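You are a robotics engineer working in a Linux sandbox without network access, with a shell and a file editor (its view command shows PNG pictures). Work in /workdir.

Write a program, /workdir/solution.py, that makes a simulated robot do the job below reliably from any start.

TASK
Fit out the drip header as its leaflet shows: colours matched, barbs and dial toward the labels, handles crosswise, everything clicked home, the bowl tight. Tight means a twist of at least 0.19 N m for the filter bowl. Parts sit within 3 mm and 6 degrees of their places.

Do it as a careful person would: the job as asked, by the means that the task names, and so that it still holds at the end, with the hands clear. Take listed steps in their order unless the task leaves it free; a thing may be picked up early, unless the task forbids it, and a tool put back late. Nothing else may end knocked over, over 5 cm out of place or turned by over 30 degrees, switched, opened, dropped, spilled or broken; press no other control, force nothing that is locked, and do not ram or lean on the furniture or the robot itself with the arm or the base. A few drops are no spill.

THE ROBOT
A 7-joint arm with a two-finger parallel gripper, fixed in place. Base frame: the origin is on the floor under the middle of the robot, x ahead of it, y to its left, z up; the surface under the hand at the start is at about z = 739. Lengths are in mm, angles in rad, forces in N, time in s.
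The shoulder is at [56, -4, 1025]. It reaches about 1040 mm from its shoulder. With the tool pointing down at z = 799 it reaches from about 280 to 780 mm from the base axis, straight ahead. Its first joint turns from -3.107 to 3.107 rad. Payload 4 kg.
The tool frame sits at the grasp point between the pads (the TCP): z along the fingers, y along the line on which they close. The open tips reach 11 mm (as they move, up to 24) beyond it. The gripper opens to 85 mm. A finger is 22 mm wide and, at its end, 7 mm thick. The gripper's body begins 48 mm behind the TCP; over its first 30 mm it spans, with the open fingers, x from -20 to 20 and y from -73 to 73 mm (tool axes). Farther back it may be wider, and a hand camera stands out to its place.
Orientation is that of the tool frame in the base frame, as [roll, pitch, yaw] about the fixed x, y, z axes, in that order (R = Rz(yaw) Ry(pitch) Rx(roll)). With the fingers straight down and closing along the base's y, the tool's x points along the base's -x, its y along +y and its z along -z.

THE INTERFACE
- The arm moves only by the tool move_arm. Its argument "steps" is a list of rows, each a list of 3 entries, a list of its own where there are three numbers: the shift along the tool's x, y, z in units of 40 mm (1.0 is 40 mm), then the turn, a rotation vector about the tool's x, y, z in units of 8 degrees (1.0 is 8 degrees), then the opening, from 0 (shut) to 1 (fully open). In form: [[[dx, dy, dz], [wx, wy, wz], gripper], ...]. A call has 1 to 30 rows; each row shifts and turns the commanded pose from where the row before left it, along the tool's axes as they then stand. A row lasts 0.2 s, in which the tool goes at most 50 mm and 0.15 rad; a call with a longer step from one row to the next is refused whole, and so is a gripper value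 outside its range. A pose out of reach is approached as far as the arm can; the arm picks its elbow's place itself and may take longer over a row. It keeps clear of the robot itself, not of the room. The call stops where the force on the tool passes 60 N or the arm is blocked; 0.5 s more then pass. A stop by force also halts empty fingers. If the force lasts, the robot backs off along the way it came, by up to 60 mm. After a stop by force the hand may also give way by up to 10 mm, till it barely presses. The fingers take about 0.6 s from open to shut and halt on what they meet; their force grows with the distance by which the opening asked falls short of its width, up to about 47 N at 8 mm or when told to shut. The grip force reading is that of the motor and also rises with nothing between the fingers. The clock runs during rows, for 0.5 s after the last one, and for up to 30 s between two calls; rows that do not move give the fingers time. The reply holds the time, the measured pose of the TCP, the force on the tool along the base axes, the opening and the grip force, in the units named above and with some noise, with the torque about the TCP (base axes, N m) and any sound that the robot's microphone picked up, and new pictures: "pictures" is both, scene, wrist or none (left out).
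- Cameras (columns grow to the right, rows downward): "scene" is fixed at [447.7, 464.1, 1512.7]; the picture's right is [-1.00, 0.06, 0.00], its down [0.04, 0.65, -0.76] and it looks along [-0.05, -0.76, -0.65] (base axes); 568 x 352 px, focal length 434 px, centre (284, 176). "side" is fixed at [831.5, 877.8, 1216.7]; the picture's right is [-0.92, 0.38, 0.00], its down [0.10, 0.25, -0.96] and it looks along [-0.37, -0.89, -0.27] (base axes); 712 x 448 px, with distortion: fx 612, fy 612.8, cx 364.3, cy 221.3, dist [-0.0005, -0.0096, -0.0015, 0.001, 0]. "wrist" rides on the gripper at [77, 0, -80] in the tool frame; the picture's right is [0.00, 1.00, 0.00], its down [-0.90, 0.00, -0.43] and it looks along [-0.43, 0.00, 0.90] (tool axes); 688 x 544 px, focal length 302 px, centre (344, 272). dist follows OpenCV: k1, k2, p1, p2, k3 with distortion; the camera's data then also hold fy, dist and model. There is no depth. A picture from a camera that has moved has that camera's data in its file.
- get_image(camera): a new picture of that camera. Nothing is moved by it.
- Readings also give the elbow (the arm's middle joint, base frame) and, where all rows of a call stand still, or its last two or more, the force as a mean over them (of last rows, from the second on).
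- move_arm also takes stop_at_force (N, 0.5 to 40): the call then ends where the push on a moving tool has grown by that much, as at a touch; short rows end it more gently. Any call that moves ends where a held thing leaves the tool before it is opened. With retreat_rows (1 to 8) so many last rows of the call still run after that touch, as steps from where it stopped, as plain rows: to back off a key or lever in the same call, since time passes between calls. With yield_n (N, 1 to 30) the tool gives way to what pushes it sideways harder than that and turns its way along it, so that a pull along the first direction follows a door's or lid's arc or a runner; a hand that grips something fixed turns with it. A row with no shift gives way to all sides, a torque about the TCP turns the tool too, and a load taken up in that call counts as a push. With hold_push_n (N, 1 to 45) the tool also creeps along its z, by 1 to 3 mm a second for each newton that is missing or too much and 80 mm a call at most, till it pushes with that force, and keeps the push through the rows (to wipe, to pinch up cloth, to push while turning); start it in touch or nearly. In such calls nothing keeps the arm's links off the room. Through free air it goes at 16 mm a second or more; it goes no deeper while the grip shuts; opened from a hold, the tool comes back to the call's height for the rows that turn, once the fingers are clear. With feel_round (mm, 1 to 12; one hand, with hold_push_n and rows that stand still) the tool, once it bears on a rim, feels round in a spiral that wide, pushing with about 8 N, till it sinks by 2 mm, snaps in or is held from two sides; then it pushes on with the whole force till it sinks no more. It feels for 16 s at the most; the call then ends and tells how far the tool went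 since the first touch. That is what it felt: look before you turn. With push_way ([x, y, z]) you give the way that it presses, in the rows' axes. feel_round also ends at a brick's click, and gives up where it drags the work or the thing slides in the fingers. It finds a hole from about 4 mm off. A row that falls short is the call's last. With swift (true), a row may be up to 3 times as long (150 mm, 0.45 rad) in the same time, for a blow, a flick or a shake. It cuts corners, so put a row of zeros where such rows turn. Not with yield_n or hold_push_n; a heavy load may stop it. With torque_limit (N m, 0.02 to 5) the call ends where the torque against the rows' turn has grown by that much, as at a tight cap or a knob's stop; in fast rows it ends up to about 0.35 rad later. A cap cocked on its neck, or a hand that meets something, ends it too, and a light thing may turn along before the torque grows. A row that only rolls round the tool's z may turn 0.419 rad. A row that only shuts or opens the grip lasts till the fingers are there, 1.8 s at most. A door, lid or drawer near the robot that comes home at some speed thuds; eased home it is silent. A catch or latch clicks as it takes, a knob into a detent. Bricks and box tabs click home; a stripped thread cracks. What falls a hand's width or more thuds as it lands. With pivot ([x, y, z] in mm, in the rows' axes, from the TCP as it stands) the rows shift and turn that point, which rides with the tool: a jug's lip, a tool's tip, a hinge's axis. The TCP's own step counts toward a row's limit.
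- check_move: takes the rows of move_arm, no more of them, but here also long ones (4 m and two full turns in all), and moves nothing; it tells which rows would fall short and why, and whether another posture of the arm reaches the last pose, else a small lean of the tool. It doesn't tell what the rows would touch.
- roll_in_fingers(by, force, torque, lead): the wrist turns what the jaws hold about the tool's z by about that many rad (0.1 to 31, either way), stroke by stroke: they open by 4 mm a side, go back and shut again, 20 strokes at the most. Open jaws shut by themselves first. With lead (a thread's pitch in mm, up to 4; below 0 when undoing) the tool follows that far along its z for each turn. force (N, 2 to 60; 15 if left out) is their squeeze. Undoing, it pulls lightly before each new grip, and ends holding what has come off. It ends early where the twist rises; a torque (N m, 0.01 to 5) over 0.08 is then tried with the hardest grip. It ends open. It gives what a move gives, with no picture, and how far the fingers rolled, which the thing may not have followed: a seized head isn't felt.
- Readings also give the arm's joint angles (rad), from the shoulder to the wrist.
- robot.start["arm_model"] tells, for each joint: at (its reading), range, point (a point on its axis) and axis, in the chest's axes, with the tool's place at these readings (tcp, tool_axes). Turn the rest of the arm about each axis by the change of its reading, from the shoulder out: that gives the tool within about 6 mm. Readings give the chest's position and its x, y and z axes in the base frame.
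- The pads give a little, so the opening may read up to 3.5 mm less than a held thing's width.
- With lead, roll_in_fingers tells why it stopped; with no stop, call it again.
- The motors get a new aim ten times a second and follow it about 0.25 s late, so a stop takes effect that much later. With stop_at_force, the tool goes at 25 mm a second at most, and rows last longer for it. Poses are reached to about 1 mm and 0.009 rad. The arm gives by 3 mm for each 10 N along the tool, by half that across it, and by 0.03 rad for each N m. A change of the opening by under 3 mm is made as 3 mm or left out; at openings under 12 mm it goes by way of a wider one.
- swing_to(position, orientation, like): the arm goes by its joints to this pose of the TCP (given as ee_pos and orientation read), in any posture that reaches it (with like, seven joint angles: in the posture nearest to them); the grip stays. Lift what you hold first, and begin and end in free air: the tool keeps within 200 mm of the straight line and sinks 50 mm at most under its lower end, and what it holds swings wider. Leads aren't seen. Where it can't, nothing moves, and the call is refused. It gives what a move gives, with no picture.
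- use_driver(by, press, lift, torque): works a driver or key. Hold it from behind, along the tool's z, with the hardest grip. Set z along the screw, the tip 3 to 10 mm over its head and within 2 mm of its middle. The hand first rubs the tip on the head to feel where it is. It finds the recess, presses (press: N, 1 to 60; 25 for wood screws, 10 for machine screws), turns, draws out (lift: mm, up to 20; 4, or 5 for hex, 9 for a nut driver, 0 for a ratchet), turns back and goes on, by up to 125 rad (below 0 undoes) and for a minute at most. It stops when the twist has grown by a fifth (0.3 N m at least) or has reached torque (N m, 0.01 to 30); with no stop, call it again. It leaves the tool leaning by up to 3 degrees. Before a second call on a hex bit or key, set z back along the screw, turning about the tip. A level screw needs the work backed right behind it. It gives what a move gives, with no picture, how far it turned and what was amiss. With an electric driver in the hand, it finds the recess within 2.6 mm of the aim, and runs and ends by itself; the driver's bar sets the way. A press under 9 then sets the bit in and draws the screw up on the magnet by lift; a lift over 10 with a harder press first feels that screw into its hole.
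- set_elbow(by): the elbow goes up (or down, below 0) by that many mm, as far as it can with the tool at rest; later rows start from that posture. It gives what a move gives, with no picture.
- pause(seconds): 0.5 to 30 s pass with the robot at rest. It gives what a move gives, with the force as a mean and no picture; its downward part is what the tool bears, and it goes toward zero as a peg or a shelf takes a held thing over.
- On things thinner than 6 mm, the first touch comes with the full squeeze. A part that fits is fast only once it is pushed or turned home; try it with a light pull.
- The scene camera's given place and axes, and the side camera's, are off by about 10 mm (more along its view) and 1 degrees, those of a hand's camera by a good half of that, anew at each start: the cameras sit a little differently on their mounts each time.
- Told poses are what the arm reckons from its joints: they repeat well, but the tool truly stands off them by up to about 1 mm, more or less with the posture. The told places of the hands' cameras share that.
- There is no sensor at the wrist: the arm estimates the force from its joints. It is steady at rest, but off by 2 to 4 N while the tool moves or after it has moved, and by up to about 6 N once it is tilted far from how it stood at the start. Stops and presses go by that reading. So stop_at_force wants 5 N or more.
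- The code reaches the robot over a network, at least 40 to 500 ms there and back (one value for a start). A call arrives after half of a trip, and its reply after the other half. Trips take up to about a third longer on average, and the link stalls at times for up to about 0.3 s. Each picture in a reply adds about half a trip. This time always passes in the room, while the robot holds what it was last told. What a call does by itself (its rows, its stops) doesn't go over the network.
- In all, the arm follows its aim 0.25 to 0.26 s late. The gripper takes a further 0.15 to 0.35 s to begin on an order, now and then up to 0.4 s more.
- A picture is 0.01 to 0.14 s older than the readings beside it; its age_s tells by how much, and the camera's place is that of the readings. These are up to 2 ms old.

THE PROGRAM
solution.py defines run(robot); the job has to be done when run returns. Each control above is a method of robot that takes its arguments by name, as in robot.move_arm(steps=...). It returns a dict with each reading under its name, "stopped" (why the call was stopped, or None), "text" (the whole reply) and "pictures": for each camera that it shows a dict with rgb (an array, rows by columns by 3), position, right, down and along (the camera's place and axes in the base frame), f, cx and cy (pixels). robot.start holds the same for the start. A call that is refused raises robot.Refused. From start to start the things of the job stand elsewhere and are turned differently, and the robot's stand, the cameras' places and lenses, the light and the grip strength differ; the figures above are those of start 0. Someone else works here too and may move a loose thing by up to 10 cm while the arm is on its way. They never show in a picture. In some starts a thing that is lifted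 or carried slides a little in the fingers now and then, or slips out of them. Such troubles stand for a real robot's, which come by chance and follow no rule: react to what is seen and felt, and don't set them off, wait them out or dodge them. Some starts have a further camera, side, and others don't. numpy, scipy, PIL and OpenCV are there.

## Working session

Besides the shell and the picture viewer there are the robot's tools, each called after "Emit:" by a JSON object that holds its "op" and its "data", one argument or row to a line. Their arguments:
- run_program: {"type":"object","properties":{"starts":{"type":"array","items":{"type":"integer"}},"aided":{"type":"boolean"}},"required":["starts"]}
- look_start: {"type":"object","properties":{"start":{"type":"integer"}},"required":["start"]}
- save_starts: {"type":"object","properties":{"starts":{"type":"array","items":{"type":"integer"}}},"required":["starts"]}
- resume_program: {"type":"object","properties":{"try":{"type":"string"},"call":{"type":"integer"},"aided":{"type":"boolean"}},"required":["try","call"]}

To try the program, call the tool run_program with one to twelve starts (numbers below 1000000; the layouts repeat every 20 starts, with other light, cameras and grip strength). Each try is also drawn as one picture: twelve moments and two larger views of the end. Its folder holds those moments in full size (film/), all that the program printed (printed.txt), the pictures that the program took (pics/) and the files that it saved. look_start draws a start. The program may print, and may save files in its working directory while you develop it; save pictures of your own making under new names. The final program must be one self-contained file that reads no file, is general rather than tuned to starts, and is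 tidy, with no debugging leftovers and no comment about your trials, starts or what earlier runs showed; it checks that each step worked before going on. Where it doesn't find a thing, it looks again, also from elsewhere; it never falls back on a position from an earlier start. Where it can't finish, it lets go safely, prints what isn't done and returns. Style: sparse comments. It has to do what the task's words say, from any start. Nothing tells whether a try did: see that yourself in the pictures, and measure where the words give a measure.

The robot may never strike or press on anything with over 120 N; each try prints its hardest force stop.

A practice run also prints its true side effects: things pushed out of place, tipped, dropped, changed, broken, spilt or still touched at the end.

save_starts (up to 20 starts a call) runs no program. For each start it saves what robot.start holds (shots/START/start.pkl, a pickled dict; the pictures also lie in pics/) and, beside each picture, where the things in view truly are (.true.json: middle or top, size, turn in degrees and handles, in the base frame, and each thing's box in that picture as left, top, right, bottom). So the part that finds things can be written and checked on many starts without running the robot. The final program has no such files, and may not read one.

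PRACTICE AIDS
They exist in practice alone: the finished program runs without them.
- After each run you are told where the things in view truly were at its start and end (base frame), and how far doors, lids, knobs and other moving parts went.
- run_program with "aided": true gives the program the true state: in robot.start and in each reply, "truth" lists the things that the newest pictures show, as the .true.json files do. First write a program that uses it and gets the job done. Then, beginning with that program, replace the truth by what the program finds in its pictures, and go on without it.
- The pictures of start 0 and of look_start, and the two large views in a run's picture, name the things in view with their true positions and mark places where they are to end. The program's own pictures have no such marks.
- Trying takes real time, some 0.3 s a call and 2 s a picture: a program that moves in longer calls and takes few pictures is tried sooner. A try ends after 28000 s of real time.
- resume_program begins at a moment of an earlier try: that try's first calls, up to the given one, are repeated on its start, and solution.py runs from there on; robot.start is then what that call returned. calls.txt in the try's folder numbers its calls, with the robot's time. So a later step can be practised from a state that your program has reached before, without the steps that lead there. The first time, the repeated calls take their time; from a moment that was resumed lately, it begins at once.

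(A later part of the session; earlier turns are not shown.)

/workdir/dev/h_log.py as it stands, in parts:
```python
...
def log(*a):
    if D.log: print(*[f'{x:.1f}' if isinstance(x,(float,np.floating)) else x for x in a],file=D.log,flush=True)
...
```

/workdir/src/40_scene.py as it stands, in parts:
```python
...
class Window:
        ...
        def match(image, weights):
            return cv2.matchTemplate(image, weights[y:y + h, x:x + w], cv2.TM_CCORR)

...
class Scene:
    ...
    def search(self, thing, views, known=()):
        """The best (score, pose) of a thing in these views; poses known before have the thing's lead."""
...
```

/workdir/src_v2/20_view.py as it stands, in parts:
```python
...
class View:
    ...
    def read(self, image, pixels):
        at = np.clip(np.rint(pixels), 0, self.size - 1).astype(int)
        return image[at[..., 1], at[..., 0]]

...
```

Emit:
{"op": "run_program", "data": {
  "starts": [1,2,3,4,7,8,9,12],
  "aided": true
}}

```text
start 1: the program ran to its end; ended at 1524 s after 746 calls; force stops 0; side effects: dh spine on the floor; picture: runs/012_start1/film.png
truly, at the start (base frame, mm): filter disc pack middle [600.0, 23.0, 771.0], turned 22.0 degrees; red flow cartridge middle [625.0, -240.0, 755.0], turned 67.0 degrees; green flow cartridge middle [401.0, -20.0, 755.0], turned -31.0 degrees; yellow flow cartridge middle [539.0, -379.0, 755.0], turned -82.0 degrees; blue flow cartridge middle [610.0, -284.0, 755.0], turned 95.0 degrees; filter spine middle [512.0, 348.0, 791.0], turned -95.0 degrees; filter bowl middle [611.0, 292.0, 766.0], turned 94.0 degrees; pressure gauge middle [400.0, 424.0, 750.0], turned 84.0 degrees; red line tap middle [596.0, -340.0, 753.0], turned 91.0 degrees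; red tap handle middle [562.0, -569.0, 747.0], turned 148.0 degrees; green line tap middle [627.0, -427.0, 753.0], turned -90.0 degrees; green tap handle middle [373.0, -304.0, 747.0], turned 152.0 degrees; yellow line tap middle [613.0, -113.0, 753.0], turned 70.0 degrees; yellow tap handle middle [757.0, -293.0, 747.0], turned 148.0 degrees; blue line tap middle [245.0, -366.0, 753.0], turned -66.0 degrees; blue tap handle middle [521.0, -431.0, 747.0], turned -155.0 degrees
truly, at the end (base frame, mm): filter disc pack middle [515.0, 151.0, 841.0], turned -76.0 degrees; red flow cartridge middle [625.0, -240.0, 755.0], turned 67.0 degrees; green flow cartridge middle [514.0, -46.0, 813.0], turned -53.0 degrees; yellow flow cartridge middle [539.0, -379.0, 755.0], turned -82.0 degrees; blue flow cartridge middle [610.0, -284.0, 755.0], turned 95.0 degrees; filter spine middle [91.0, 271.0, 7.0], turned -65.0 degrees; filter bowl middle [983.0, 444.0, 766.0], turned 39.0 degrees; pressure gauge middle [400.0, 424.0, 750.0], turned 84.0 degrees; red line tap middle [596.0, -340.0, 753.0], turned 91.0 degrees; red tap handle middle [562.0, -569.0, 747.0], turned 148.0 degrees; green line tap middle [503.0, -46.0, 828.0], turned -88.0 degrees; green tap handle middle [513.0, -46.0, 858.0], turned 94.0 degrees; yellow line tap middle [613.0, -113.0, 753.0], turned 70.0 degrees; yellow tap handle middle [757.0, -293.0, 747.0], turned 148.0 degrees; blue line tap middle [245.0, -366.0, 753.0], turned -66.0 degrees; blue tap handle middle [521.0, -431.0, 747.0], turned -155.0 degrees
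green cartridge: practice drop
green tap: practice drop
green handle: practice drop
spine: practice drop
spine: the fingers missed the spine
spine: the fingers missed the spine
spine: the fingers missed the spine
spine: the fingers missed the spine
spine: the fingers missed the spine
disc pack: the arm stopped on its way: stopped in row 6: the held thing left the tool; the commanded pose is now the measured one
bowl: the arm stopped on its way: the held thing left the tool; the commanded pose is now the measured one
bowl: there is no way to take hold of the bowl
bowl: there is no way to take hold of the bowl
bowl: there is no way to take hold of the bowl
bowl: there is no way to take hold of the bowl
bowl: there is no way to take hold of the bowl
bowl: there is no way to take hold of the bowl
bowl: there is no way to take hold of the bowl
bowl: there is no way to take hold of the bowl
Not fitted: red cartridge, yellow cartridge, blue cartridge, red tap, yellow tap, blue tap, red handle, yellow handle, blue handle, gauge, spine, bowl

start 2: the program ran to its end; ended at 1606 s after 787 calls; force stops 0; side effects: none; picture: runs/012_start2/film.png
truly, at the start (base frame, mm): filter disc pack middle [543.0, -429.0, 771.0], turned 165.0 degrees; red flow cartridge middle [271.0, -573.0, 755.0], turned -103.0 degrees; green flow cartridge middle [-22.0, -499.0, 755.0], turned 104.0 degrees; yellow flow cartridge middle [129.0, -454.0, 755.0], turned 161.0 degrees; blue flow cartridge middle [251.0, -418.0, 755.0], turned -68.0 degrees; filter spine middle [613.0, -12.0, 791.0], turned -106.0 degrees; filter bowl middle [656.0, -205.0, 766.0], turned 160.0 degrees; pressure gauge middle [806.0, -280.0, 750.0], turned -51.0 degrees; red line tap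 middle [208.0, -783.0, 753.0], turned 43.0 degrees; red tap handle middle [51.0, -439.0, 747.0], turned 119.0 degrees; green line tap middle [26.0, -708.0, 753.0], turned -19.0 degrees; green tap handle middle [140.0, -398.0, 747.0], turned -49.0 degrees; yellow line tap middle [382.0, -756.0, 753.0], turned -127.0 degrees; yellow tap handle middle [201.0, -389.0, 747.0], turned -147.0 degrees; blue line tap middle [203.0, -669.0, 753.0], turned -79.0 degrees; blue tap handle middle [280.0, -252.0, 747.0], turned -128.0 degrees
truly, at the end (base frame, mm): filter disc pack middle [551.0, -443.0, 771.0], turned 143.0 degrees; red flow cartridge middle [271.0, -573.0, 755.0], turned -103.0 degrees; green flow cartridge middle [-22.0, -499.0, 755.0], turned 104.0 degrees; yellow flow cartridge middle [356.0, -441.0, 813.0], turned 143.0 degrees; blue flow cartridge middle [311.0, -486.0, 813.0], turned 81.0 degrees; filter spine middle [613.0, -12.0, 791.0], turned -106.0 degrees; filter bowl middle [656.0, -205.0, 766.0], turned 160.0 degrees; pressure gauge middle [492.0, -305.0, 832.0], turned -134.0 degrees; red line tap middle [208.0, -783.0, 753.0], turned 43.0 degrees; red tap handle middle [51.0, -439.0, 747.0], turned 119.0 degrees; green line tap middle [26.0, -708.0, 753.0], turned -19.0 degrees; green tap handle middle [134.0, -398.0, 747.0], turned -60.0 degrees; yellow line tap middle [519.0, -773.0, 754.0], turned -141.0 degrees; yellow tap handle middle [278.0, -305.0, 747.0], turned -31.0 degrees; blue line tap middle [303.0, -478.0, 828.0], turned -134.0 degrees; blue tap handle middle [311.0, -486.0, 858.0], turned -133.0 degrees
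yellow cartridge: practice drop
blue cartridge: practice drop
yellow tap: practice drop
blue tap: practice drop
yellow tap: there is no way to take hold of the yellow tap
yellow tap: there is no way to take hold of the yellow tap
yellow tap: there is no way to take hold of the yellow tap
yellow tap: there is no way to take hold of the yellow tap
yellow tap: there is no way to take hold of the yellow tap
yellow tap: there is no way to take hold of the yellow tap
yellow tap: there is no way to take hold of the yellow tap
yellow tap: there is no way to take hold of the yellow tap
yellow handle: the fingers missed the yellow handle
blue handle: practice drop
yellow handle: practice drop
yellow handle: the yellow handle is not seen in its seat
yellow handle: the arm stopped on its way: the held thing left the tool; the commanded pose is now the measured one
gauge: practice drop
gauge: the gauge does not go in
Not fitted: red cartridge, green cartridge, red tap, green tap, yellow tap, red handle, green handle, yellow handle, spine, disc pack, bowl

start 3: the program ran to its end; ended at 1082 s after 558 calls; force stops 0; side effects: none; picture: runs/012_start3/film.png
truly, at the start (base frame, mm): filter disc pack middle [553.0, -457.0, 771.0], turned -97.0 degrees; red flow cartridge middle [315.0, -415.0, 755.0], turned 120.0 degrees; green flow cartridge middle [441.0, -565.0, 755.0], turned 64.0 degrees; yellow flow cartridge middle [336.0, -679.0, 755.0], turned 52.0 degrees; blue flow cartridge middle [285.0, -670.0, 755.0], turned -21.0 degrees; filter spine middle [648.0, -82.0, 791.0], turned -110.0 degrees; filter bowl middle [419.0, -185.0, 766.0], turned 73.0 degrees; pressure gauge middle [782.0, -32.0, 750.0], turned 124.0 degrees; red line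 tap middle [365.0, -630.0, 753.0], turned -118.0 degrees; red tap handle middle [24.0, -721.0, 747.0], turned -103.0 degrees; green line tap middle [308.0, -737.0, 753.0], turned 130.0 degrees; green tap handle middle [242.0, -712.0, 747.0], turned 145.0 degrees; yellow line tap middle [88.0, -430.0, 753.0], turned -159.0 degrees; yellow tap handle middle [357.0, -834.0, 747.0], turned -150.0 degrees; blue line tap middle [487.0, -517.0, 753.0], turned 176.0 degrees; blue tap handle middle [162.0, -480.0, 747.0], turned 170.0 degrees
truly, at the end (base frame, mm): filter disc pack middle [574.0, -293.0, 841.0], turned -92.0 degrees; red flow cartridge middle [482.0, -386.0, 813.0], turned 105.0 degrees; green flow cartridge middle [441.0, -565.0, 755.0], turned 64.0 degrees; yellow flow cartridge middle [336.0, -679.0, 755.0], turned 52.0 degrees; blue flow cartridge middle [285.0, -670.0, 755.0], turned -21.0 degrees; filter spine middle [575.0, -292.0, 843.0], turned -84.0 degrees; filter bowl middle [575.0, -292.0, 851.0], turned -68.0 degrees; pressure gauge middle [782.0, -32.0, 750.0], turned 124.0 degrees; red line tap middle [474.0, -378.0, 828.0], turned -135.0 degrees; red tap handle middle [482.0, -385.0, 858.0], turned -134.0 degrees; green line tap middle [308.0, -737.0, 753.0], turned 130.0 degrees; green tap handle middle [242.0, -712.0, 747.0], turned 145.0 degrees; yellow line tap middle [88.0, -430.0, 753.0], turned -159.0 degrees; yellow tap handle middle [357.0, -834.0, 747.0], turned -150.0 degrees; blue line tap middle [487.0, -517.0, 753.0], turned 176.0 degrees; blue tap handle middle [162.0, -480.0, 747.0], turned 170.0 degrees
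red cartridge: practice drop
red tap: practice drop
red handle: practice drop
spine: practice drop
disc pack: practice drop
bowl: practice drop
bowl: the arm stopped on its way: the held thing left the tool; the commanded pose is now the measured one
Not fitted: green cartridge, yellow cartridge, blue cartridge, green tap, yellow tap, blue tap, green handle, yellow handle, blue handle, gauge

start 4: the program ran to its end; ended at 1735 s after 853 calls; force stops 0; side effects: none; picture: runs/012_start4/film.png
truly, at the start (base frame, mm): filter disc pack middle [361.0, 71.0, 771.0], turned -177.0 degrees; red flow cartridge middle [518.0, -486.0, 755.0], turned -177.0 degrees; green flow cartridge middle [595.0, -46.0, 755.0], turned -21.0 degrees; yellow flow cartridge middle [476.0, -536.0, 755.0], turned 80.0 degrees; blue flow cartridge middle [530.0, -269.0, 755.0], turned 112.0 degrees; filter spine middle [561.0, 287.0, 791.0], turned -60.0 degrees; filter bowl middle [555.0, 458.0, 766.0], turned 73.0 degrees; pressure gauge middle [403.0, 191.0, 750.0], turned -30.0 degrees; red line tap middle [630.0, -157.0, 753.0], turned 84.0 degrees; red tap handle middle [741.0, -178.0, 747.0], turned 23.0 degrees; green line tap middle [295.0, -226.0, 753.0], turned -165.0 degrees; green tap handle middle [300.0, -88.0, 747.0], turned 81.0 degrees; yellow line tap middle [702.0, -404.0, 753.0], turned 142.0 degrees; yellow tap handle middle [373.0, -46.0, 747.0], turned 20.0 degrees; blue line tap middle [291.0, -352.0, 753.0], turned 168.0 degrees; blue tap handle middle [388.0, -295.0, 747.0], turned -96.0 degrees
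truly, at the end (base frame, mm): filter disc pack middle [305.0, 95.0, 756.0], turned 64.0 degrees; red flow cartridge middle [518.0, -486.0, 755.0], turned -177.0 degrees; green flow cartridge middle [514.0, -46.0, 813.0], turned -96.0 degrees; yellow flow cartridge middle [514.0, -110.0, 815.0], turned -26.0 degrees; blue flow cartridge middle [530.0, -269.0, 755.0], turned 112.0 degrees; filter spine middle [561.0, 287.0, 791.0], turned -60.0 degrees; filter bowl middle [555.0, 458.0, 766.0], turned 73.0 degrees; pressure gauge middle [513.0, 82.0, 833.0], turned -90.0 degrees; red line tap middle [630.0, -157.0, 753.0], turned 84.0 degrees; red tap handle middle [742.0, -181.0, 747.0], turned 18.0 degrees; green line tap middle [503.0, -46.0, 828.0], turned -90.0 degrees; green tap handle middle [513.0, -46.0, 858.0], turned 89.0 degrees; yellow line tap middle [503.0, -110.0, 828.0], turned -88.0 degrees; yellow tap handle middle [513.0, -110.0, 858.0], turned -87.0 degrees; blue line tap middle [291.0, -352.0, 753.0], turned 168.0 degrees; blue tap handle middle [388.0, -295.0, 747.0], turned -96.0 degrees
green cartridge: practice drop
yellow cartridge: practice drop
green cartridge: the fingers missed the green cartridge
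green tap: practice drop
yellow tap: the arm stopped: stopped in row 2: the held thing left the tool; the commanded pose is now the measured one
yellow tap: practice drop
green handle: practice drop
yellow handle: practice drop
gauge: practice drop
gauge: it has turned in the fingers
gauge: the arm stopped on its way: the held thing left the tool; the commanded pose is now the measured one
gauge: it has turned in the fingers
gauge: it has turned in the fingers
Not fitted: red cartridge, blue cartridge, red tap, blue tap, red handle, blue handle, gauge, spine, disc pack, bowl

start 7: the program ran to its end; ended at 1259 s after 553 calls; force stops 0; side effects: dh discs on the floor; picture: runs/012_start7/film.png
truly, at the start (base frame, mm): filter disc pack middle [663.0, -241.0, 771.0], turned -137.0 degrees; red flow cartridge middle [32.0, -495.0, 755.0], turned 90.0 degrees; green flow cartridge middle [394.0, -644.0, 755.0], turned 143.0 degrees; yellow flow cartridge middle [267.0, -800.0, 755.0], turned -176.0 degrees; blue flow cartridge middle [73.0, -405.0, 755.0], turned -29.0 degrees; filter spine middle [705.0, -56.0, 791.0], turned -148.0 degrees; filter bowl middle [513.0, -50.0, 766.0], turned -9.0 degrees; pressure gauge middle [528.0, -396.0, 750.0], turned -45.0 degrees; red line tap middle [425.0, -507.0, 753.0], turned -106.0 degrees; red tap handle middle [293.0, -329.0, 747.0], turned -140.0 degrees; green line tap middle [199.0, -618.0, 753.0], turned -129.0 degrees; green tap handle middle [142.0, -667.0, 747.0], turned 34.0 degrees; yellow line tap middle [279.0, -568.0, 753.0], turned 42.0 degrees; yellow tap handle middle [332.0, -243.0, 747.0], turned 161.0 degrees; blue line tap middle [201.0, -761.0, 753.0], turned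 146.0 degrees; blue tap handle middle [379.0, -544.0, 747.0], turned 131.0 degrees
truly, at the end (base frame, mm): filter disc pack middle [-314.0, 609.0, 16.0], turned 54.0 degrees; red flow cartridge middle [32.0, -495.0, 755.0], turned 90.0 degrees; green flow cartridge middle [437.0, -360.0, 814.0], turned 165.0 degrees; yellow flow cartridge middle [267.0, -800.0, 755.0], turned -176.0 degrees; blue flow cartridge middle [73.0, -405.0, 755.0], turned -29.0 degrees; filter spine middle [575.0, -221.0, 843.0], turned 171.0 degrees; filter bowl middle [575.0, -221.0, 851.0], turned -126.0 degrees; pressure gauge middle [532.0, -395.0, 750.0], turned -30.0 degrees; red line tap middle [425.0, -507.0, 753.0], turned -106.0 degrees; red tap handle middle [293.0, -329.0, 747.0], turned -140.0 degrees; green line tap middle [429.0, -352.0, 828.0], turned -134.0 degrees; green tap handle middle [436.0, -360.0, 858.0], turned -136.0 degrees; yellow line tap middle [279.0, -568.0, 753.0], turned 42.0 degrees; yellow tap handle middle [332.0, -243.0, 747.0], turned 161.0 degrees; blue line tap middle [201.0, -761.0, 753.0], turned 146.0 degrees; blue tap handle middle [379.0, -544.0, 747.0], turned 131.0 degrees
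green cartridge: practice drop
green tap: practice drop
green handle: practice drop
spine: practice drop
disc pack: practice drop
disc pack: the disc pack is nowhere to be seen
disc pack: the disc pack is nowhere to be seen
bowl: practice drop
bowl: the bowl does not go in
Not fitted: red cartridge, yellow cartridge, blue cartridge, red tap, yellow tap, blue tap, red handle, yellow handle, blue handle, gauge, disc pack

start 8: the program ran to its end; ended at 1124 s after 658 calls; force stops 0; side effects: none; picture: runs/012_start8/film.png
truly, at the start (base frame, mm): filter disc pack middle [413.0, -3.0, 771.0], turned 62.0 degrees; red flow cartridge middle [558.0, -408.0, 755.0], turned -111.0 degrees; green flow cartridge middle [385.0, -479.0, 755.0], turned 5.0 degrees; yellow flow cartridge middle [644.0, -233.0, 755.0], turned 180.0 degrees; blue flow cartridge middle [576.0, -461.0, 755.0], turned -96.0 degrees; filter spine middle [385.0, 282.0, 791.0], turned -115.0 degrees; filter bowl middle [667.0, 310.0, 766.0], turned 64.0 degrees; pressure gauge middle [536.0, 284.0, 750.0], turned 105.0 degrees; red line tap middle [647.0, -76.0, 753.0], turned 27.0 degrees; red tap handle middle [549.0, -577.0, 747.0], turned -28.0 degrees; green line tap middle [671.0, -297.0, 753.0], turned -161.0 degrees; green tap handle middle [587.0, -302.0, 747.0], turned -4.0 degrees; yellow line tap middle [363.0, -214.0, 753.0], turned 23.0 degrees; yellow tap handle middle [591.0, -247.0, 747.0], turned 79.0 degrees; blue line tap middle [656.0, -403.0, 753.0], turned 178.0 degrees; blue tap handle middle [388.0, -90.0, 747.0], turned -155.0 degrees
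truly, at the end (base frame, mm): filter disc pack middle [413.0, -3.0, 771.0], turned 62.0 degrees; red flow cartridge middle [558.0, -408.0, 755.0], turned -111.0 degrees; green flow cartridge middle [385.0, -479.0, 755.0], turned 5.0 degrees; yellow flow cartridge middle [514.0, -160.0, 813.0], turned -7.0 degrees; blue flow cartridge middle [513.0, -224.0, 813.0], turned 137.0 degrees; filter spine middle [385.0, 282.0, 791.0], turned -115.0 degrees; filter bowl middle [667.0, 310.0, 766.0], turned 64.0 degrees; pressure gauge middle [513.0, 32.0, 832.0], turned -89.0 degrees; red line tap middle [647.0, -76.0, 753.0], turned 27.0 degrees; red tap handle middle [549.0, -577.0, 747.0], turned -28.0 degrees; green line tap middle [671.0, -297.0, 753.0], turned -161.0 degrees; green tap handle middle [587.0, -302.0, 747.0], turned -4.0 degrees; yellow line tap middle [503.0, -159.0, 828.0], turned -93.0 degrees; yellow tap handle middle [513.0, -160.0, 858.0], turned 87.0 degrees; blue line tap middle [503.0, -224.0, 828.0], turned -88.0 degrees; blue tap handle middle [513.0, -224.0, 858.0], turned 92.0 degrees
yellow cartridge: practice drop
blue cartridge: practice drop
yellow tap: practice drop
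blue tap: practice drop
yellow handle: practice drop
blue handle: practice drop
gauge: practice drop
Not fitted: red cartridge, green cartridge, red tap, green tap, red handle, green handle, spine, disc pack, bowl

start 9: the program ran to its end; ended at 1317 s after 568 calls; force stops 0; side effects: none; picture: runs/012_start9/film.png
truly, at the start (base frame, mm): filter disc pack middle [664.0, -276.0, 771.0], turned 86.0 degrees; red flow cartridge middle [248.0, -801.0, 755.0], turned -9.0 degrees; green flow cartridge middle [228.0, -643.0, 755.0], turned -62.0 degrees; yellow flow cartridge middle [153.0, -663.0, 755.0], turned 170.0 degrees; blue flow cartridge middle [306.0, -305.0, 755.0], turned 161.0 degrees; filter spine middle [608.0, -63.0, 791.0], turned -107.0 degrees; filter bowl middle [764.0, -113.0, 766.0], turned -37.0 degrees; pressure gauge middle [360.0, -235.0, 750.0], turned -94.0 degrees; red line tap middle [209.0, -708.0, 753.0], turned -31.0 degrees; red tap handle middle [106.0, -539.0, 747.0], turned 40.0 degrees; green line tap middle [1.0, -718.0, 753.0], turned -51.0 degrees; green tap handle middle [176.0, -414.0, 747.0], turned -173.0 degrees; yellow line tap middle [91.0, -831.0, 753.0], turned -20.0 degrees; yellow tap handle middle [449.0, -491.0, 747.0], turned -22.0 degrees; blue line tap middle [296.0, -661.0, 753.0], turned -157.0 degrees; blue tap handle middle [484.0, -448.0, 747.0], turned -179.0 degrees
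truly, at the end (base frame, mm): filter disc pack middle [505.0, -292.0, 841.0], turned -73.0 degrees; red flow cartridge middle [411.0, -386.0, 813.0], turned -165.0 degrees; green flow cartridge middle [228.0, -643.0, 755.0], turned -62.0 degrees; yellow flow cartridge middle [153.0, -663.0, 755.0], turned 170.0 degrees; blue flow cartridge middle [306.0, -305.0, 755.0], turned 161.0 degrees; filter spine middle [504.0, -292.0, 843.0], turned 167.0 degrees; filter bowl middle [504.0, -292.0, 851.0], turned 18.0 degrees; pressure gauge middle [360.0, -235.0, 750.0], turned -94.0 degrees; red line tap middle [404.0, -378.0, 828.0], turned -135.0 degrees; red tap handle middle [411.0, -385.0, 858.0], turned 45.0 degrees; green line tap middle [1.0, -718.0, 753.0], turned -51.0 degrees; green tap handle middle [176.0, -414.0, 747.0], turned -173.0 degrees; yellow line tap middle [91.0, -831.0, 753.0], turned -20.0 degrees; yellow tap handle middle [449.0, -491.0, 747.0], turned -22.0 degrees; blue line tap middle [296.0, -661.0, 753.0], turned -157.0 degrees; blue tap handle middle [484.0, -448.0, 747.0], turned -179.0 degrees
red cartridge: practice drop
red tap: practice drop
red handle: practice drop
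spine: practice drop
disc pack: practice drop
bowl: practice drop
Not fitted: green cartridge, yellow cartridge, blue cartridge, green tap, yellow tap, blue tap, green handle, yellow handle, blue handle, gauge

start 12: the program ran to its end; ended at 1366 s after 693 calls; force stops 0; side effects: none; picture: runs/012_start12/film.png
truly, at the start (base frame, mm): filter disc pack middle [365.0, -1.0, 771.0], turned 154.0 degrees; red flow cartridge middle [406.0, -373.0, 755.0], turned -133.0 degrees; green flow cartridge middle [427.0, -137.0, 755.0], turned 174.0 degrees; yellow flow cartridge middle [431.0, -100.0, 755.0], turned -3.0 degrees; blue flow cartridge middle [603.0, -429.0, 755.0], turned -159.0 degrees; filter spine middle [373.0, 327.0, 791.0], turned -61.0 degrees; filter bowl middle [617.0, 432.0, 766.0], turned 58.0 degrees; pressure gauge middle [638.0, 238.0, 758.0], turned -144.0 degrees; red line tap middle [740.0, -351.0, 753.0], turned 55.0 degrees; red tap handle middle [586.0, -240.0, 747.0], turned 37.0 degrees; green line tap middle [650.0, -505.0, 753.0], turned 63.0 degrees; green tap handle middle [424.0, -313.0, 747.0], turned 81.0 degrees; yellow line tap middle [504.0, -538.0, 753.0], turned 99.0 degrees; yellow tap handle middle [650.0, 74.0, 747.0], turned 87.0 degrees; blue line tap middle [674.0, -232.0, 753.0], turned 24.0 degrees; blue tap handle middle [659.0, -367.0, 747.0], turned -85.0 degrees
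truly, at the end (base frame, mm): filter disc pack middle [365.0, -1.0, 771.0], turned 154.0 degrees; red flow cartridge middle [564.0, 18.0, 813.0], turned 45.0 degrees; green flow cartridge middle [564.0, -46.0, 813.0], turned -125.0 degrees; yellow flow cartridge middle [431.0, -100.0, 755.0], turned -3.0 degrees; blue flow cartridge middle [603.0, -429.0, 755.0], turned -159.0 degrees; filter spine middle [373.0, 327.0, 791.0], turned -61.0 degrees; filter bowl middle [617.0, 432.0, 766.0], turned 58.0 degrees; pressure gauge middle [563.0, 82.0, 832.0], turned -90.0 degrees; red line tap middle [553.0, 18.0, 828.0], turned -90.0 degrees; red tap handle middle [563.0, 18.0, 858.0], turned -90.0 degrees; green line tap middle [553.0, -46.0, 828.0], turned -89.0 degrees; green tap handle middle [563.0, -46.0, 858.0], turned 90.0 degrees; yellow line tap middle [504.0, -538.0, 753.0], turned 99.0 degrees; yellow tap handle middle [677.0, 106.0, 747.0], turned -171.0 degrees; blue line tap middle [674.0, -232.0, 753.0], turned 24.0 degrees; blue tap handle middle [659.0, -367.0, 747.0], turned -85.0 degrees
red cartridge: practice drop
green cartridge: practice drop
red tap: practice drop
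green tap: the arm stopped: stopped in row 3: the held thing left the tool; the commanded pose is now the measured one
red tap: the arm stopped on its way: the held thing left the tool; the commanded pose is now the measured one
green tap: the arm stopped on its way: the held thing left the tool; the commanded pose is now the measured one
red handle: the arm stopped: stopped in row 7: the force on the tool changed by as much as was asked; the commanded pose now lies on the row's line, as far along as the tool got
green handle: practice drop
red handle: practice drop
gauge: practice drop
Not fitted: yellow cartridge, blue cartridge, yellow tap, blue tap, yellow handle, blue handle, spine, disc pack, bowl
```

```bash
cd /workdir
grep -h "STUDY\|INJECTED\|TROUBLE" runs/012_start1/log.txt | cut -c1-230 | sed -n 1,45p
```

```text
  INJECTED drop mode 1 [201.9  18.1 119.2] rv[-0.1  0.1 90. ]
  TROUBLE <run_path>.Trouble: practice drop @ ['new', 'advance', 'carry_out', 'carry']
  STUDY green cartridge pic14-16 t105 cpu3 0.75>0.76 [249.8  63.6   7.3] rv[ 56.  -95.2 -99. ] up-0.03 apart 79 [err [ 0.2 -0.4 -0.1] true [236.7  73.5   7. ] yaw 53 tilt 90]
  INJECTED drop mode 1 [ 281.9 -203.2   60.4] rv[ -0.1   0.1 -59.9]
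  TROUBLE <run_path>.Trouble: practice drop @ ['new', 'advance', 'carry_out', 'carry']
  STUDY green tap pic35-37 t277 cpu8 0.73>0.74 [ 348.4 -187.5   17.1] rv[ -1.9 -91.4 -30.6] up0.00 apart 70 [err [-0.4 -0.6 -0.2] true [ 316.6 -185.6   14. ] yaw -111 tilt 90]
  INJECTED drop mode 1 [200.3 -12.9 170.7] rv[  -0.1    0.  -176.5]
  TROUBLE <run_path>.Trouble: practice drop @ ['new', 'advance', 'carry_out', 'carry']
  STUDY green handle pic53-55 t420 cpu2 0.86>0.86 [336.4 -59.2  22.3] rv[  16.6 -116.6 -121.2] up0.04 apart 144 [err [ 0.4 -0.5 -0.4] true [333.7 -50.6  23. ] yaw -164 tilt 85]
  INJECTED drop mode 1 [  7.3 -29.8 117.8] rv[ 0.5  0.1 75.2]
  TROUBLE <run_path>.Trouble: practice drop @ ['new', 'advance', 'carry_out', 'carry']
  STUDY spine pic74-77 t587 cpu3 0.14>0.14 LOST [err [109.  370.4 771. ] true [-101.5 -400.3 -710. ] yaw -135 tilt 124]
  STUDY spine pic79-83 t626 cpu6 0.55>0.56 [-594.5 -284.3   14.2] rv[-73.   77.8 -67. ] up-0.14 apart 511 [err [-446.5  115.6  717.9] true [-102.5 -402.3 -710. ] yaw -134 tilt 124]
  STUDY spine pic85-87 t652 cpu1 -0.13>-0.10 LOST [err [-445.5  116.6  717.9] true [-103.5 -403.3 -710. ] yaw -133 tilt 123]
  STUDY spine pic91-95 t702 cpu5 0.41>0.41 [390.9 -63.9  25.6] rv[ 73.9 -73.9 -68.6] up-0.10 apart 3 [err [466.7 358.6 753. ] true [-121.5 -421.3 -732. ] yaw 25 tilt 90]
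  TROUBLE <run_path>.Trouble: the fingers missed the spine @ ['new', 'advance', 'carry_out', 'new', 'pick']
  STUDY spine pic98-102 t766 cpu7 0.20>0.20 LOST [err [467.8 358.2 752.9] true [-121.5 -421.3 -732. ] yaw 25 tilt 90]
  STUDY spine pic105-109 t809 cpu5 0.47>0.52 [389.8 -62.1  11.4] rv[ 63.8 -61.9 -75.2] up0.16 apart 9 [err [465.9 359.5 750.6] true [-121.5 -421.3 -732. ] yaw 25 tilt 90]
  TROUBLE <run_path>.Trouble: the fingers missed the spine @ ['new', 'advance', 'carry_out', 'new', 'pick']
  STUDY spine pic112-114 t846 cpu3 0.57>0.58 [392.1 -61.9   8.4] rv[ 63.  -62.6 -73.8] up0.15 apart 6 [err [468.1 359.6 747.6] true [-121.5 -421.3 -732. ] yaw 25 tilt 90]
  TROUBLE <run_path>.Trouble: the fingers missed the spine @ ['new', 'advance', 'carry_out', 'new', 'pick']
  STUDY spine pic117-121 t893 cpu8 0.33>0.33 [387.9 -64.3   9.5] rv[ 63.  -68.7 -75. ] up0.09 apart 9 [err [463.8 360.7 745.8] true [-121.5 -421.3 -732. ] yaw 25 tilt 90]
  STUDY spine pic123-125 t935 cpu4 0.49>0.49 [264.5 -53.4  24.6] rv[75.7 66.3 61.3] up-0.07 apart 232 [err [431.5 361.5 753.4] true [-121.5 -421.3 -732. ] yaw 25 tilt 90]
  TROUBLE <run_path>.Trouble: the fingers missed the spine @ ['new', 'advance', 'carry_out', 'new', 'pick']
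  STUDY spine pic128-132 t982 cpu5 0.47>0.49 [349.3 -63.2   9.3] rv[-63.6 -57.   67.9] up0.19 apart 95 [err [426.  363.7 749.9] true [-121.5 -421.3 -732. ] yaw 25 tilt 90]
  TROUBLE <run_path>.Trouble: the fingers missed the spine @ ['new', 'advance', 'carry_out', 'new', 'pick']
  STUDY spine pic135-138 t1039 cpu6 0.54>0.54 [349.6 -62.5  11.4] rv[-65.9 -58.6  67.8] up0.14 apart 2 [err [425.9 364.1 750. ] true [-121.5 -421.3 -732. ] yaw 25 tilt 90]
  STUDY spine pic140-143 t1086 cpu6 0.17>0.17 LOST [err [512.4 698.6 739.4] true [-121.5 -421.3 -732. ] yaw 25 tilt 90]
  STUDY spine pic145-149 t1132 cpu3 -0.01>-0.01 LOST [err [464.  886.  739.6] true [-121.5 -421.3 -732. ] yaw 25 tilt 90]
  STUDY spine pic151-155 t1177 cpu6 0.10>0.10 LOST [err [-71.  495.9 739.5] true [-121.5 -421.3 -732. ] yaw 25 tilt 90]
  STUDY spine pic157-161 t1222 cpu5 0.48>0.48 [211.5 420.4  13. ] rv[ 71.7 -77.9 -68.5] up-0.12 apart 539 [err [287.5 845.1 739.5] true [-121.5 -421.3 -732. ] yaw 25 tilt 90]
  TROUBLE <run_path>.Trouble: the arm stopped on its way: stopped in row 6: the held thing left the tool; the commanded pose is now the measured one @ ['new', 'advance', 'carry_out', 'carry', 'carry', 'go_near', 'travel']
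  STUDY disc pack pic165-169 t1262 cpu3 0.85>0.85 [ 51.9 144.2  15.9] rv[ 13.8 120.5 120.5] up-0.00 apart 247 [err [ 0.3 -0.2 -1.1] true [ 58.8 175.6  17. ] yaw -13 tilt 90]
  TROUBLE <run_path>.Trouble: the arm stopped on its way: the held thing left the tool; the commanded pose is now the measured one @ ['new', 'advance', 'carry_out', 'carry', 'carry', 'go_near', 'travel']
  STUDY bowl pic187-191 t1426 cpu4 0.63>0.63 [-255.8  508.1   28.2] rv[ 88.8 -33.2 -38.5] up-0.04 apart 439 [err [ 0.2 -0.2 -1. ] true [-294.   470.8   27. ] yaw 129 tilt 92]
  TROUBLE <run_path>.Trouble: there is no way to take hold of the bowl @ ['new', 'advance']
  STUDY bowl pic192-194 t1438 cpu1 0.64>0.64 [-256.   507.8   28.6] rv[ 89.8 -30.5 -41. ] up-0.04 apart 1 [err [ 0.  -0.5 -0.3] true [-294.   470.8   27. ] yaw 129 tilt 92]
  TROUBLE <run_path>.Trouble: there is no way to take hold of the bowl @ ['new', 'advance']
  STUDY bowl pic195-197 t1452 cpu1 0.59>0.59 [-256.2  507.7   28.4] rv[ 89.9 -30.2 -41.7] up-0.03 apart 1 [err [-0.4 -0.4 -0.4] true [-294.   470.8   27. ] yaw 129 tilt 92]
  TROUBLE <run_path>.Trouble: there is no way to take hold of the bowl @ ['new', 'advance']
  STUDY bowl pic198-200 t1466 cpu1 0.59>0.59 [-255.7  507.    29.5] rv[ 90.4 -31.1 -41.5] up-0.05 apart 1 [err [-0.1 -0.8 -0. ] true [-294.   470.8   27. ] yaw 129 tilt 92]
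  TROUBLE <run_path>.Trouble: there is no way to take hold of the bowl @ ['new', 'advance']
  STUDY bowl pic201-203 t1479 cpu1 0.59>0.59 [-255.9  507.4   29.3] rv[ 90.5 -30.5 -41.6] up-0.05 apart 0 [err [-0.1 -0.7 -0.1] true [-294.   470.8   27. ] yaw 129 tilt 92]
  TROUBLE <run_path>.Trouble: there is no way to take hold of the bowl @ ['new', 'advance']
  STUDY bowl pic204-206 t1492 cpu1 0.58>0.58 [-256.   507.6   28.6] rv[ 88.2 -33.8 -38. ] up-0.04 apart 1 [err [-0.2 -0.6 -0.4] true [-294.   470.8   27. ] yaw 129 tilt 92]
```

View /workdir/runs/012_start1/film.png

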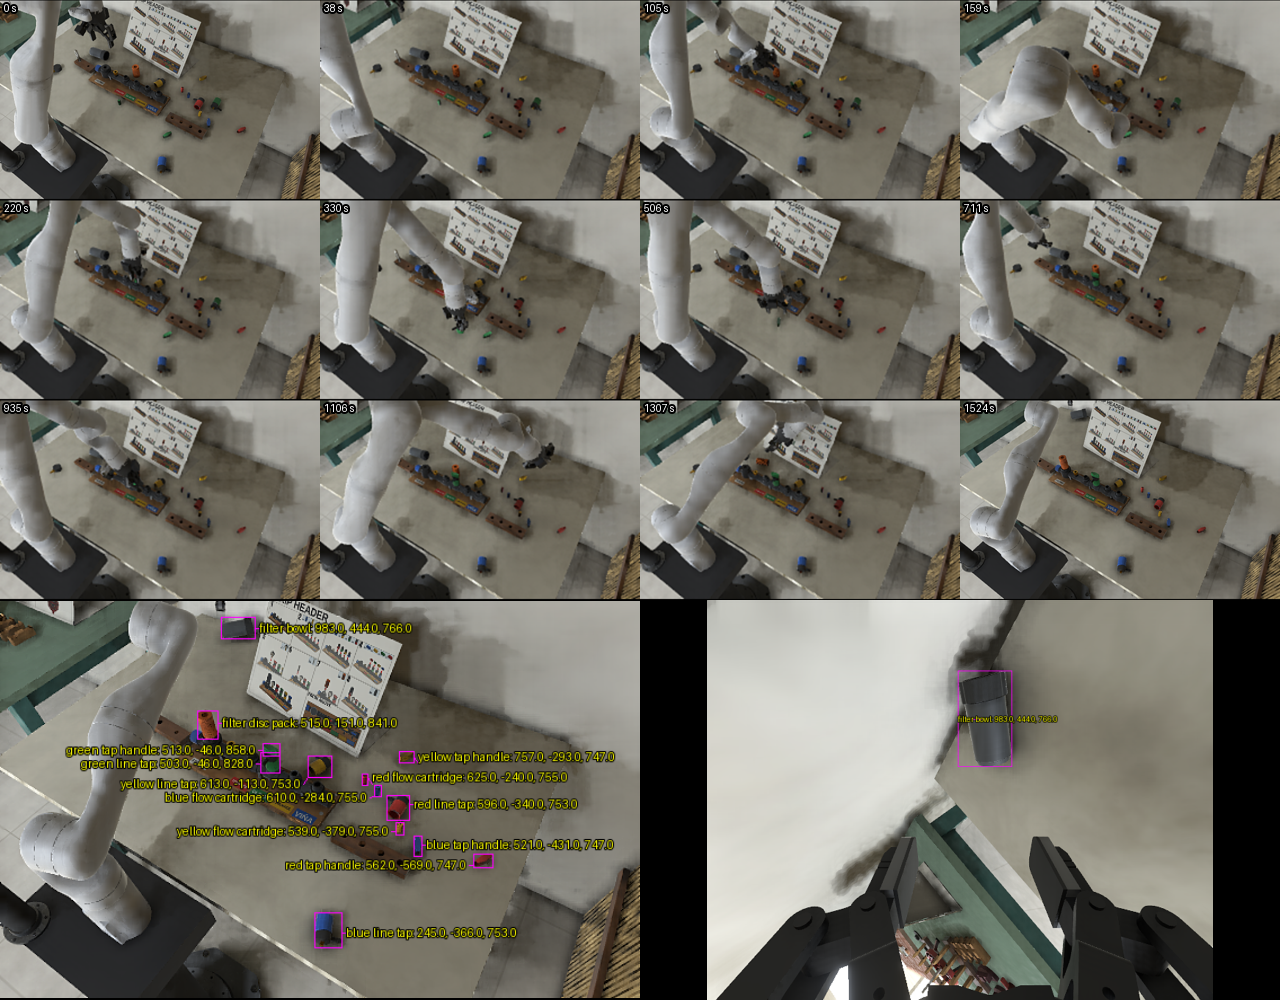

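```bash
cd /workdir; cat > dev/drops.py <<'EOF'
import re,sys,glob
import numpy as np
rows=[]
for f in sorted(sum([glob.glob(f'/workdir/runs/{r}_start*/log.txt') for r in sys.argv[1:]],[])):
    L=open(f).read().split('\n'); part=None
    for i,l in enumerate(L):
        if l.startswith('  plan'): part=re.match(r'  plan (.*?) (?:none|[Fs]\d)',l).group(1)
        m=re.search(r'INJECTED drop mode (\d) \[(.*?)\]',l) or re.search(r'(c\d+) t\d+.*? foot \[(.*?)\].*left the tool',l)
        if m:
            p=np.array(m.group(2).split(),float); nxt=next((x for x in L[i:] if 'STUDY '+part in x),'')
            t=re.search(r'true \[(.*?)\].*tilt (\d+)',nxt)
            if t:
                q=np.array(t.group(1).split(),float); rows.append((part.split()[-1],m.group(1)[0],f.split('/')[-2][4:].replace('start','s'),p.round().astype(int).tolist(),q.round().astype(int).tolist(),round(np.hypot(*(p-q)[:2])),'t'+t.group(2),'LOST' if 'LOST' in nxt else re.search(r'>(\S+)',nxt).group(1),re.search(r'err (\[.*?\])',nxt).group(1)))
for r in sorted(rows): print(*r)
EOF
python3 dev/drops.py 012
```

```text
bowl 0 s9 [-200, 60, 76] [-274, 12, 27] 89 t92 0.85 [-0.9 -2.1 -0.5]
bowl 1 s7 [20, -181, 61] [22, -221, 53] 40 t0 0.76 [-0.4 -1.1  1.2]
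bowl 2 s3 [10, -180, 51] [-76, -140, 27] 94 t92 0.89 [-0.4 -0.3 -0.4]
bowl c s1 [-88, 102, 101] [-294, 471, 27] 422 t92 0.63 [ 0.2 -0.2 -1. ]
bowl c s3 [-52, -182, 75] [-195, -286, 27] 177 t92 0.80 [ 0.3  0.  -0.8]
cartridge 0 s12 [524, -157, 75] [520, -155, 7] 4 t90 0.92 [0.8 1.2 0.1]
cartridge 0 s2 [318, -90, 75] [297, -133, 7] 47 t90 0.92 [-0.1 -0.   0.2]
cartridge 0 s2 [430, -151, 76] [482, -173, 7] 55 t90 0.93 [-0.5  0.1 -0.1]
cartridge 0 s3 [270, -98, 76] [260, -101, 7] 10 t90 0.93 [-0.3 -1.7 -0.1]
cartridge 0 s9 [541, 177, 75] [472, 198, 7] 72 t90 0.95 [-0.7  0.3 -1. ]
cartridge 1 s1 [202, 18, 119] [237, 74, 7] 65 t90 0.76 [ 0.2 -0.4 -0.1]
cartridge 1 s4 [262, 16, 119] [311, 195, 7] 185 t90 0.89 [-0.1 -0.8  0.1]
cartridge 1 s8 [262, 31, 118] [303, 100, 7] 80 t90 0.92 [-0.5 -0.5  0.1]
cartridge 1 s8 [349, 24, 119] [365, 129, 7] 106 t90 0.89 [ 0.4 -0.1  0.3]
cartridge 2 s12 [196, 0, 109] [196, -1, 86] 1 t0 0.96 [-0.2  1.7  0.9]
cartridge 2 s4 [196, 0, 109] [197, 0, 86] 1 t2 0.87 [-0.5 -0.1  0.5]
gauge 1 s12 [56, -64, 117] [56, -66, 50] 2 t0 0.68 [-0.2 -0.  -1.1]
gauge 1 s2 [102, 11, 118] [47, 187, 30] 185 t135 0.50 [ 0.3  0.3 -0.1]
gauge 1 s4 [132, -19, 118] [112, -136, 34] 119 t165 0.70 [-0.6  0.  -1.8]
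gauge 1 s8 [-205, 51, 71] [-256, -27, 19] 93 t75 0.83 [-0.4 -0.8 -1.1]
gauge c s4 [-89, -62, 82] [-70, -162, 11] 102 t90 0.80 [-0.3  0.8  0.3]
handle 0 s12 [464, -139, 75] [445, -264, 8] 126 t85 0.88 [ 0.8  0.8 -0.9]
handle 0 s2 [180, -187, 75] [180, -187, 8] 1 t0 0.87 [-0.6 -0.3  0.4]
handle 0 s8 [190, -126, 76] [191, -126, 8] 1 t0 0.77 [-0.4 -0.3  0.3]
handle 0 s8 [347, 78, 75] [342, 79, 8] 5 t0 0.83 [-0.6 -0.1  0.2]
handle 1 s1 [200, -13, 171] [334, -51, 23] 139 t85 0.86 [ 0.4 -0.5 -0.4]
handle 1 s12 [115, 21, 170] [181, 185, 8] 176 t85 0.85 [-0.5  0.1  0.8]
handle 1 s2 [278, -8, 171] [395, -157, 8] 190 t85 0.89 [ 0.3 -0.3 -0.1]
handle 1 s3 [145, -16, 171] [347, -203, 8] 275 t85 0.94 [ 0.  -0.8 -0.7]
handle 1 s4 [263, 18, 171] [337, 274, 8] 266 t0 0.74 [0.3 0.1 0.1]
handle 1 s4 [271, 65, 171] [285, 83, 8] 23 t85 0.78 [-0.6  0.8  1.4]
handle 1 s7 [214, 34, 171] [212, 34, 23] 2 t0 0.81 [ 0.1 -0.8  0.4]
handle 2 s9 [132, 0, 161] [203, -146, 8] 162 t85 0.97 [ 0.1 -0.2 -0.3]
handle c s2 [302, 69, 164] [298, 166, 8] 97 t85 0.90 [ 0.1 -0.5 -0.4]
pack 0 s9 [-124, 100, 74] [-91, 74, 17] 42 t90 0.95 [-0.8 -1.2 -1. ]
pack 1 s3 [16, -44, 184] [12, -42, 47] 4 t0 0.72 [ 1.2 -1.  -0.1]
pack 1 s7 [34, -31, 185] [41, -1215, -723] 1184 t90 LOST [  -8.3 1184.5  770. ]
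pack c s1 [5, 5, 172] [59, 176, 17] 179 t90 0.85 [ 0.3 -0.2 -1.1]
spine 1 s1 [7, -30, 118] [-102, -400, -710] 386 t124 LOST [109.  370.4 771. ]
spine 1 s3 [-35, 3, 118] [-96, 103, 8] 117 t90 0.91 [ 0.8 -1.9  0.4]
spine 1 s7 [-16, -22, 118] [-51, -155, 8] 137 t90 0.88 [-0.4 -1.9 -0.3]
spine 2 s9 [0, 0, 108] [-200, 8, 8] 200 t90 LOST [199.5  -7.5  96. ]
tap 0 s2 [450, 270, 90] [380, 350, 15] 107 t90 0.46 [ 0.9 -1.3  8. ]
tap 0 s8 [400, -181, 75] [472, -176, 14] 72 t90 0.75 [-0.4 -0.3 -0.6]
tap 1 s1 [282, -203, 60] [317, -186, 14] 39 t90 0.74 [-0.4 -0.6 -0.2]
tap 1 s12 [82, 6, 127] [244, 189, 14] 244 t90 0.72 [ 0.6  1.6 -0. ]
tap 1 s2 [416, 113, 60] [475, 112, 14] 59 t90 0.75 [ 0.5 -0.4 -0.8]
tap 1 s3 [149, -5, 126] [320, -143, 30] 220 t0 LOST [-170.6  128.    15.4]
tap 1 s4 [361, -172, 61] [364, -213, 14] 41 t90 0.79 [ 0.4 -0.5 -1.2]
tap 1 s4 [496, 115, 77] [491, 83, 14] 32 t90 0.77 [ 0.3  0.3 -0.7]
tap 1 s7 [195, 12, 126] [223, 127, 14] 118 t90 0.76 [-0.4 -0.4 -0.2]
tap 1 s8 [235, 31, 126] [296, 162, 14] 145 t91 0.79 [ 0.2 -0.2  0.1]
tap 1 s9 [438, -170, 78] [393, -131, 14] 60 t90 0.83 [-0.7  0.2 -0.9]
tap c s12 [313, -131, 87] [422, -169, 14] 115 t90 0.80 [ 0.5  1.1 -0.5]
tap c s12 [550, -210, 81] [543, -91, 21] 119 t90 0.80 [ 0.3  0.5 -0.1]
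tap c s12 [651, 54, 91] [638, 39, 14] 21 t90 0.83 [0.5 1.1 0.3]
tap c s4 [586, 177, 67] [568, 184, 14] 19 t90 0.80 [-0.2 -0.9 -0.4]
```

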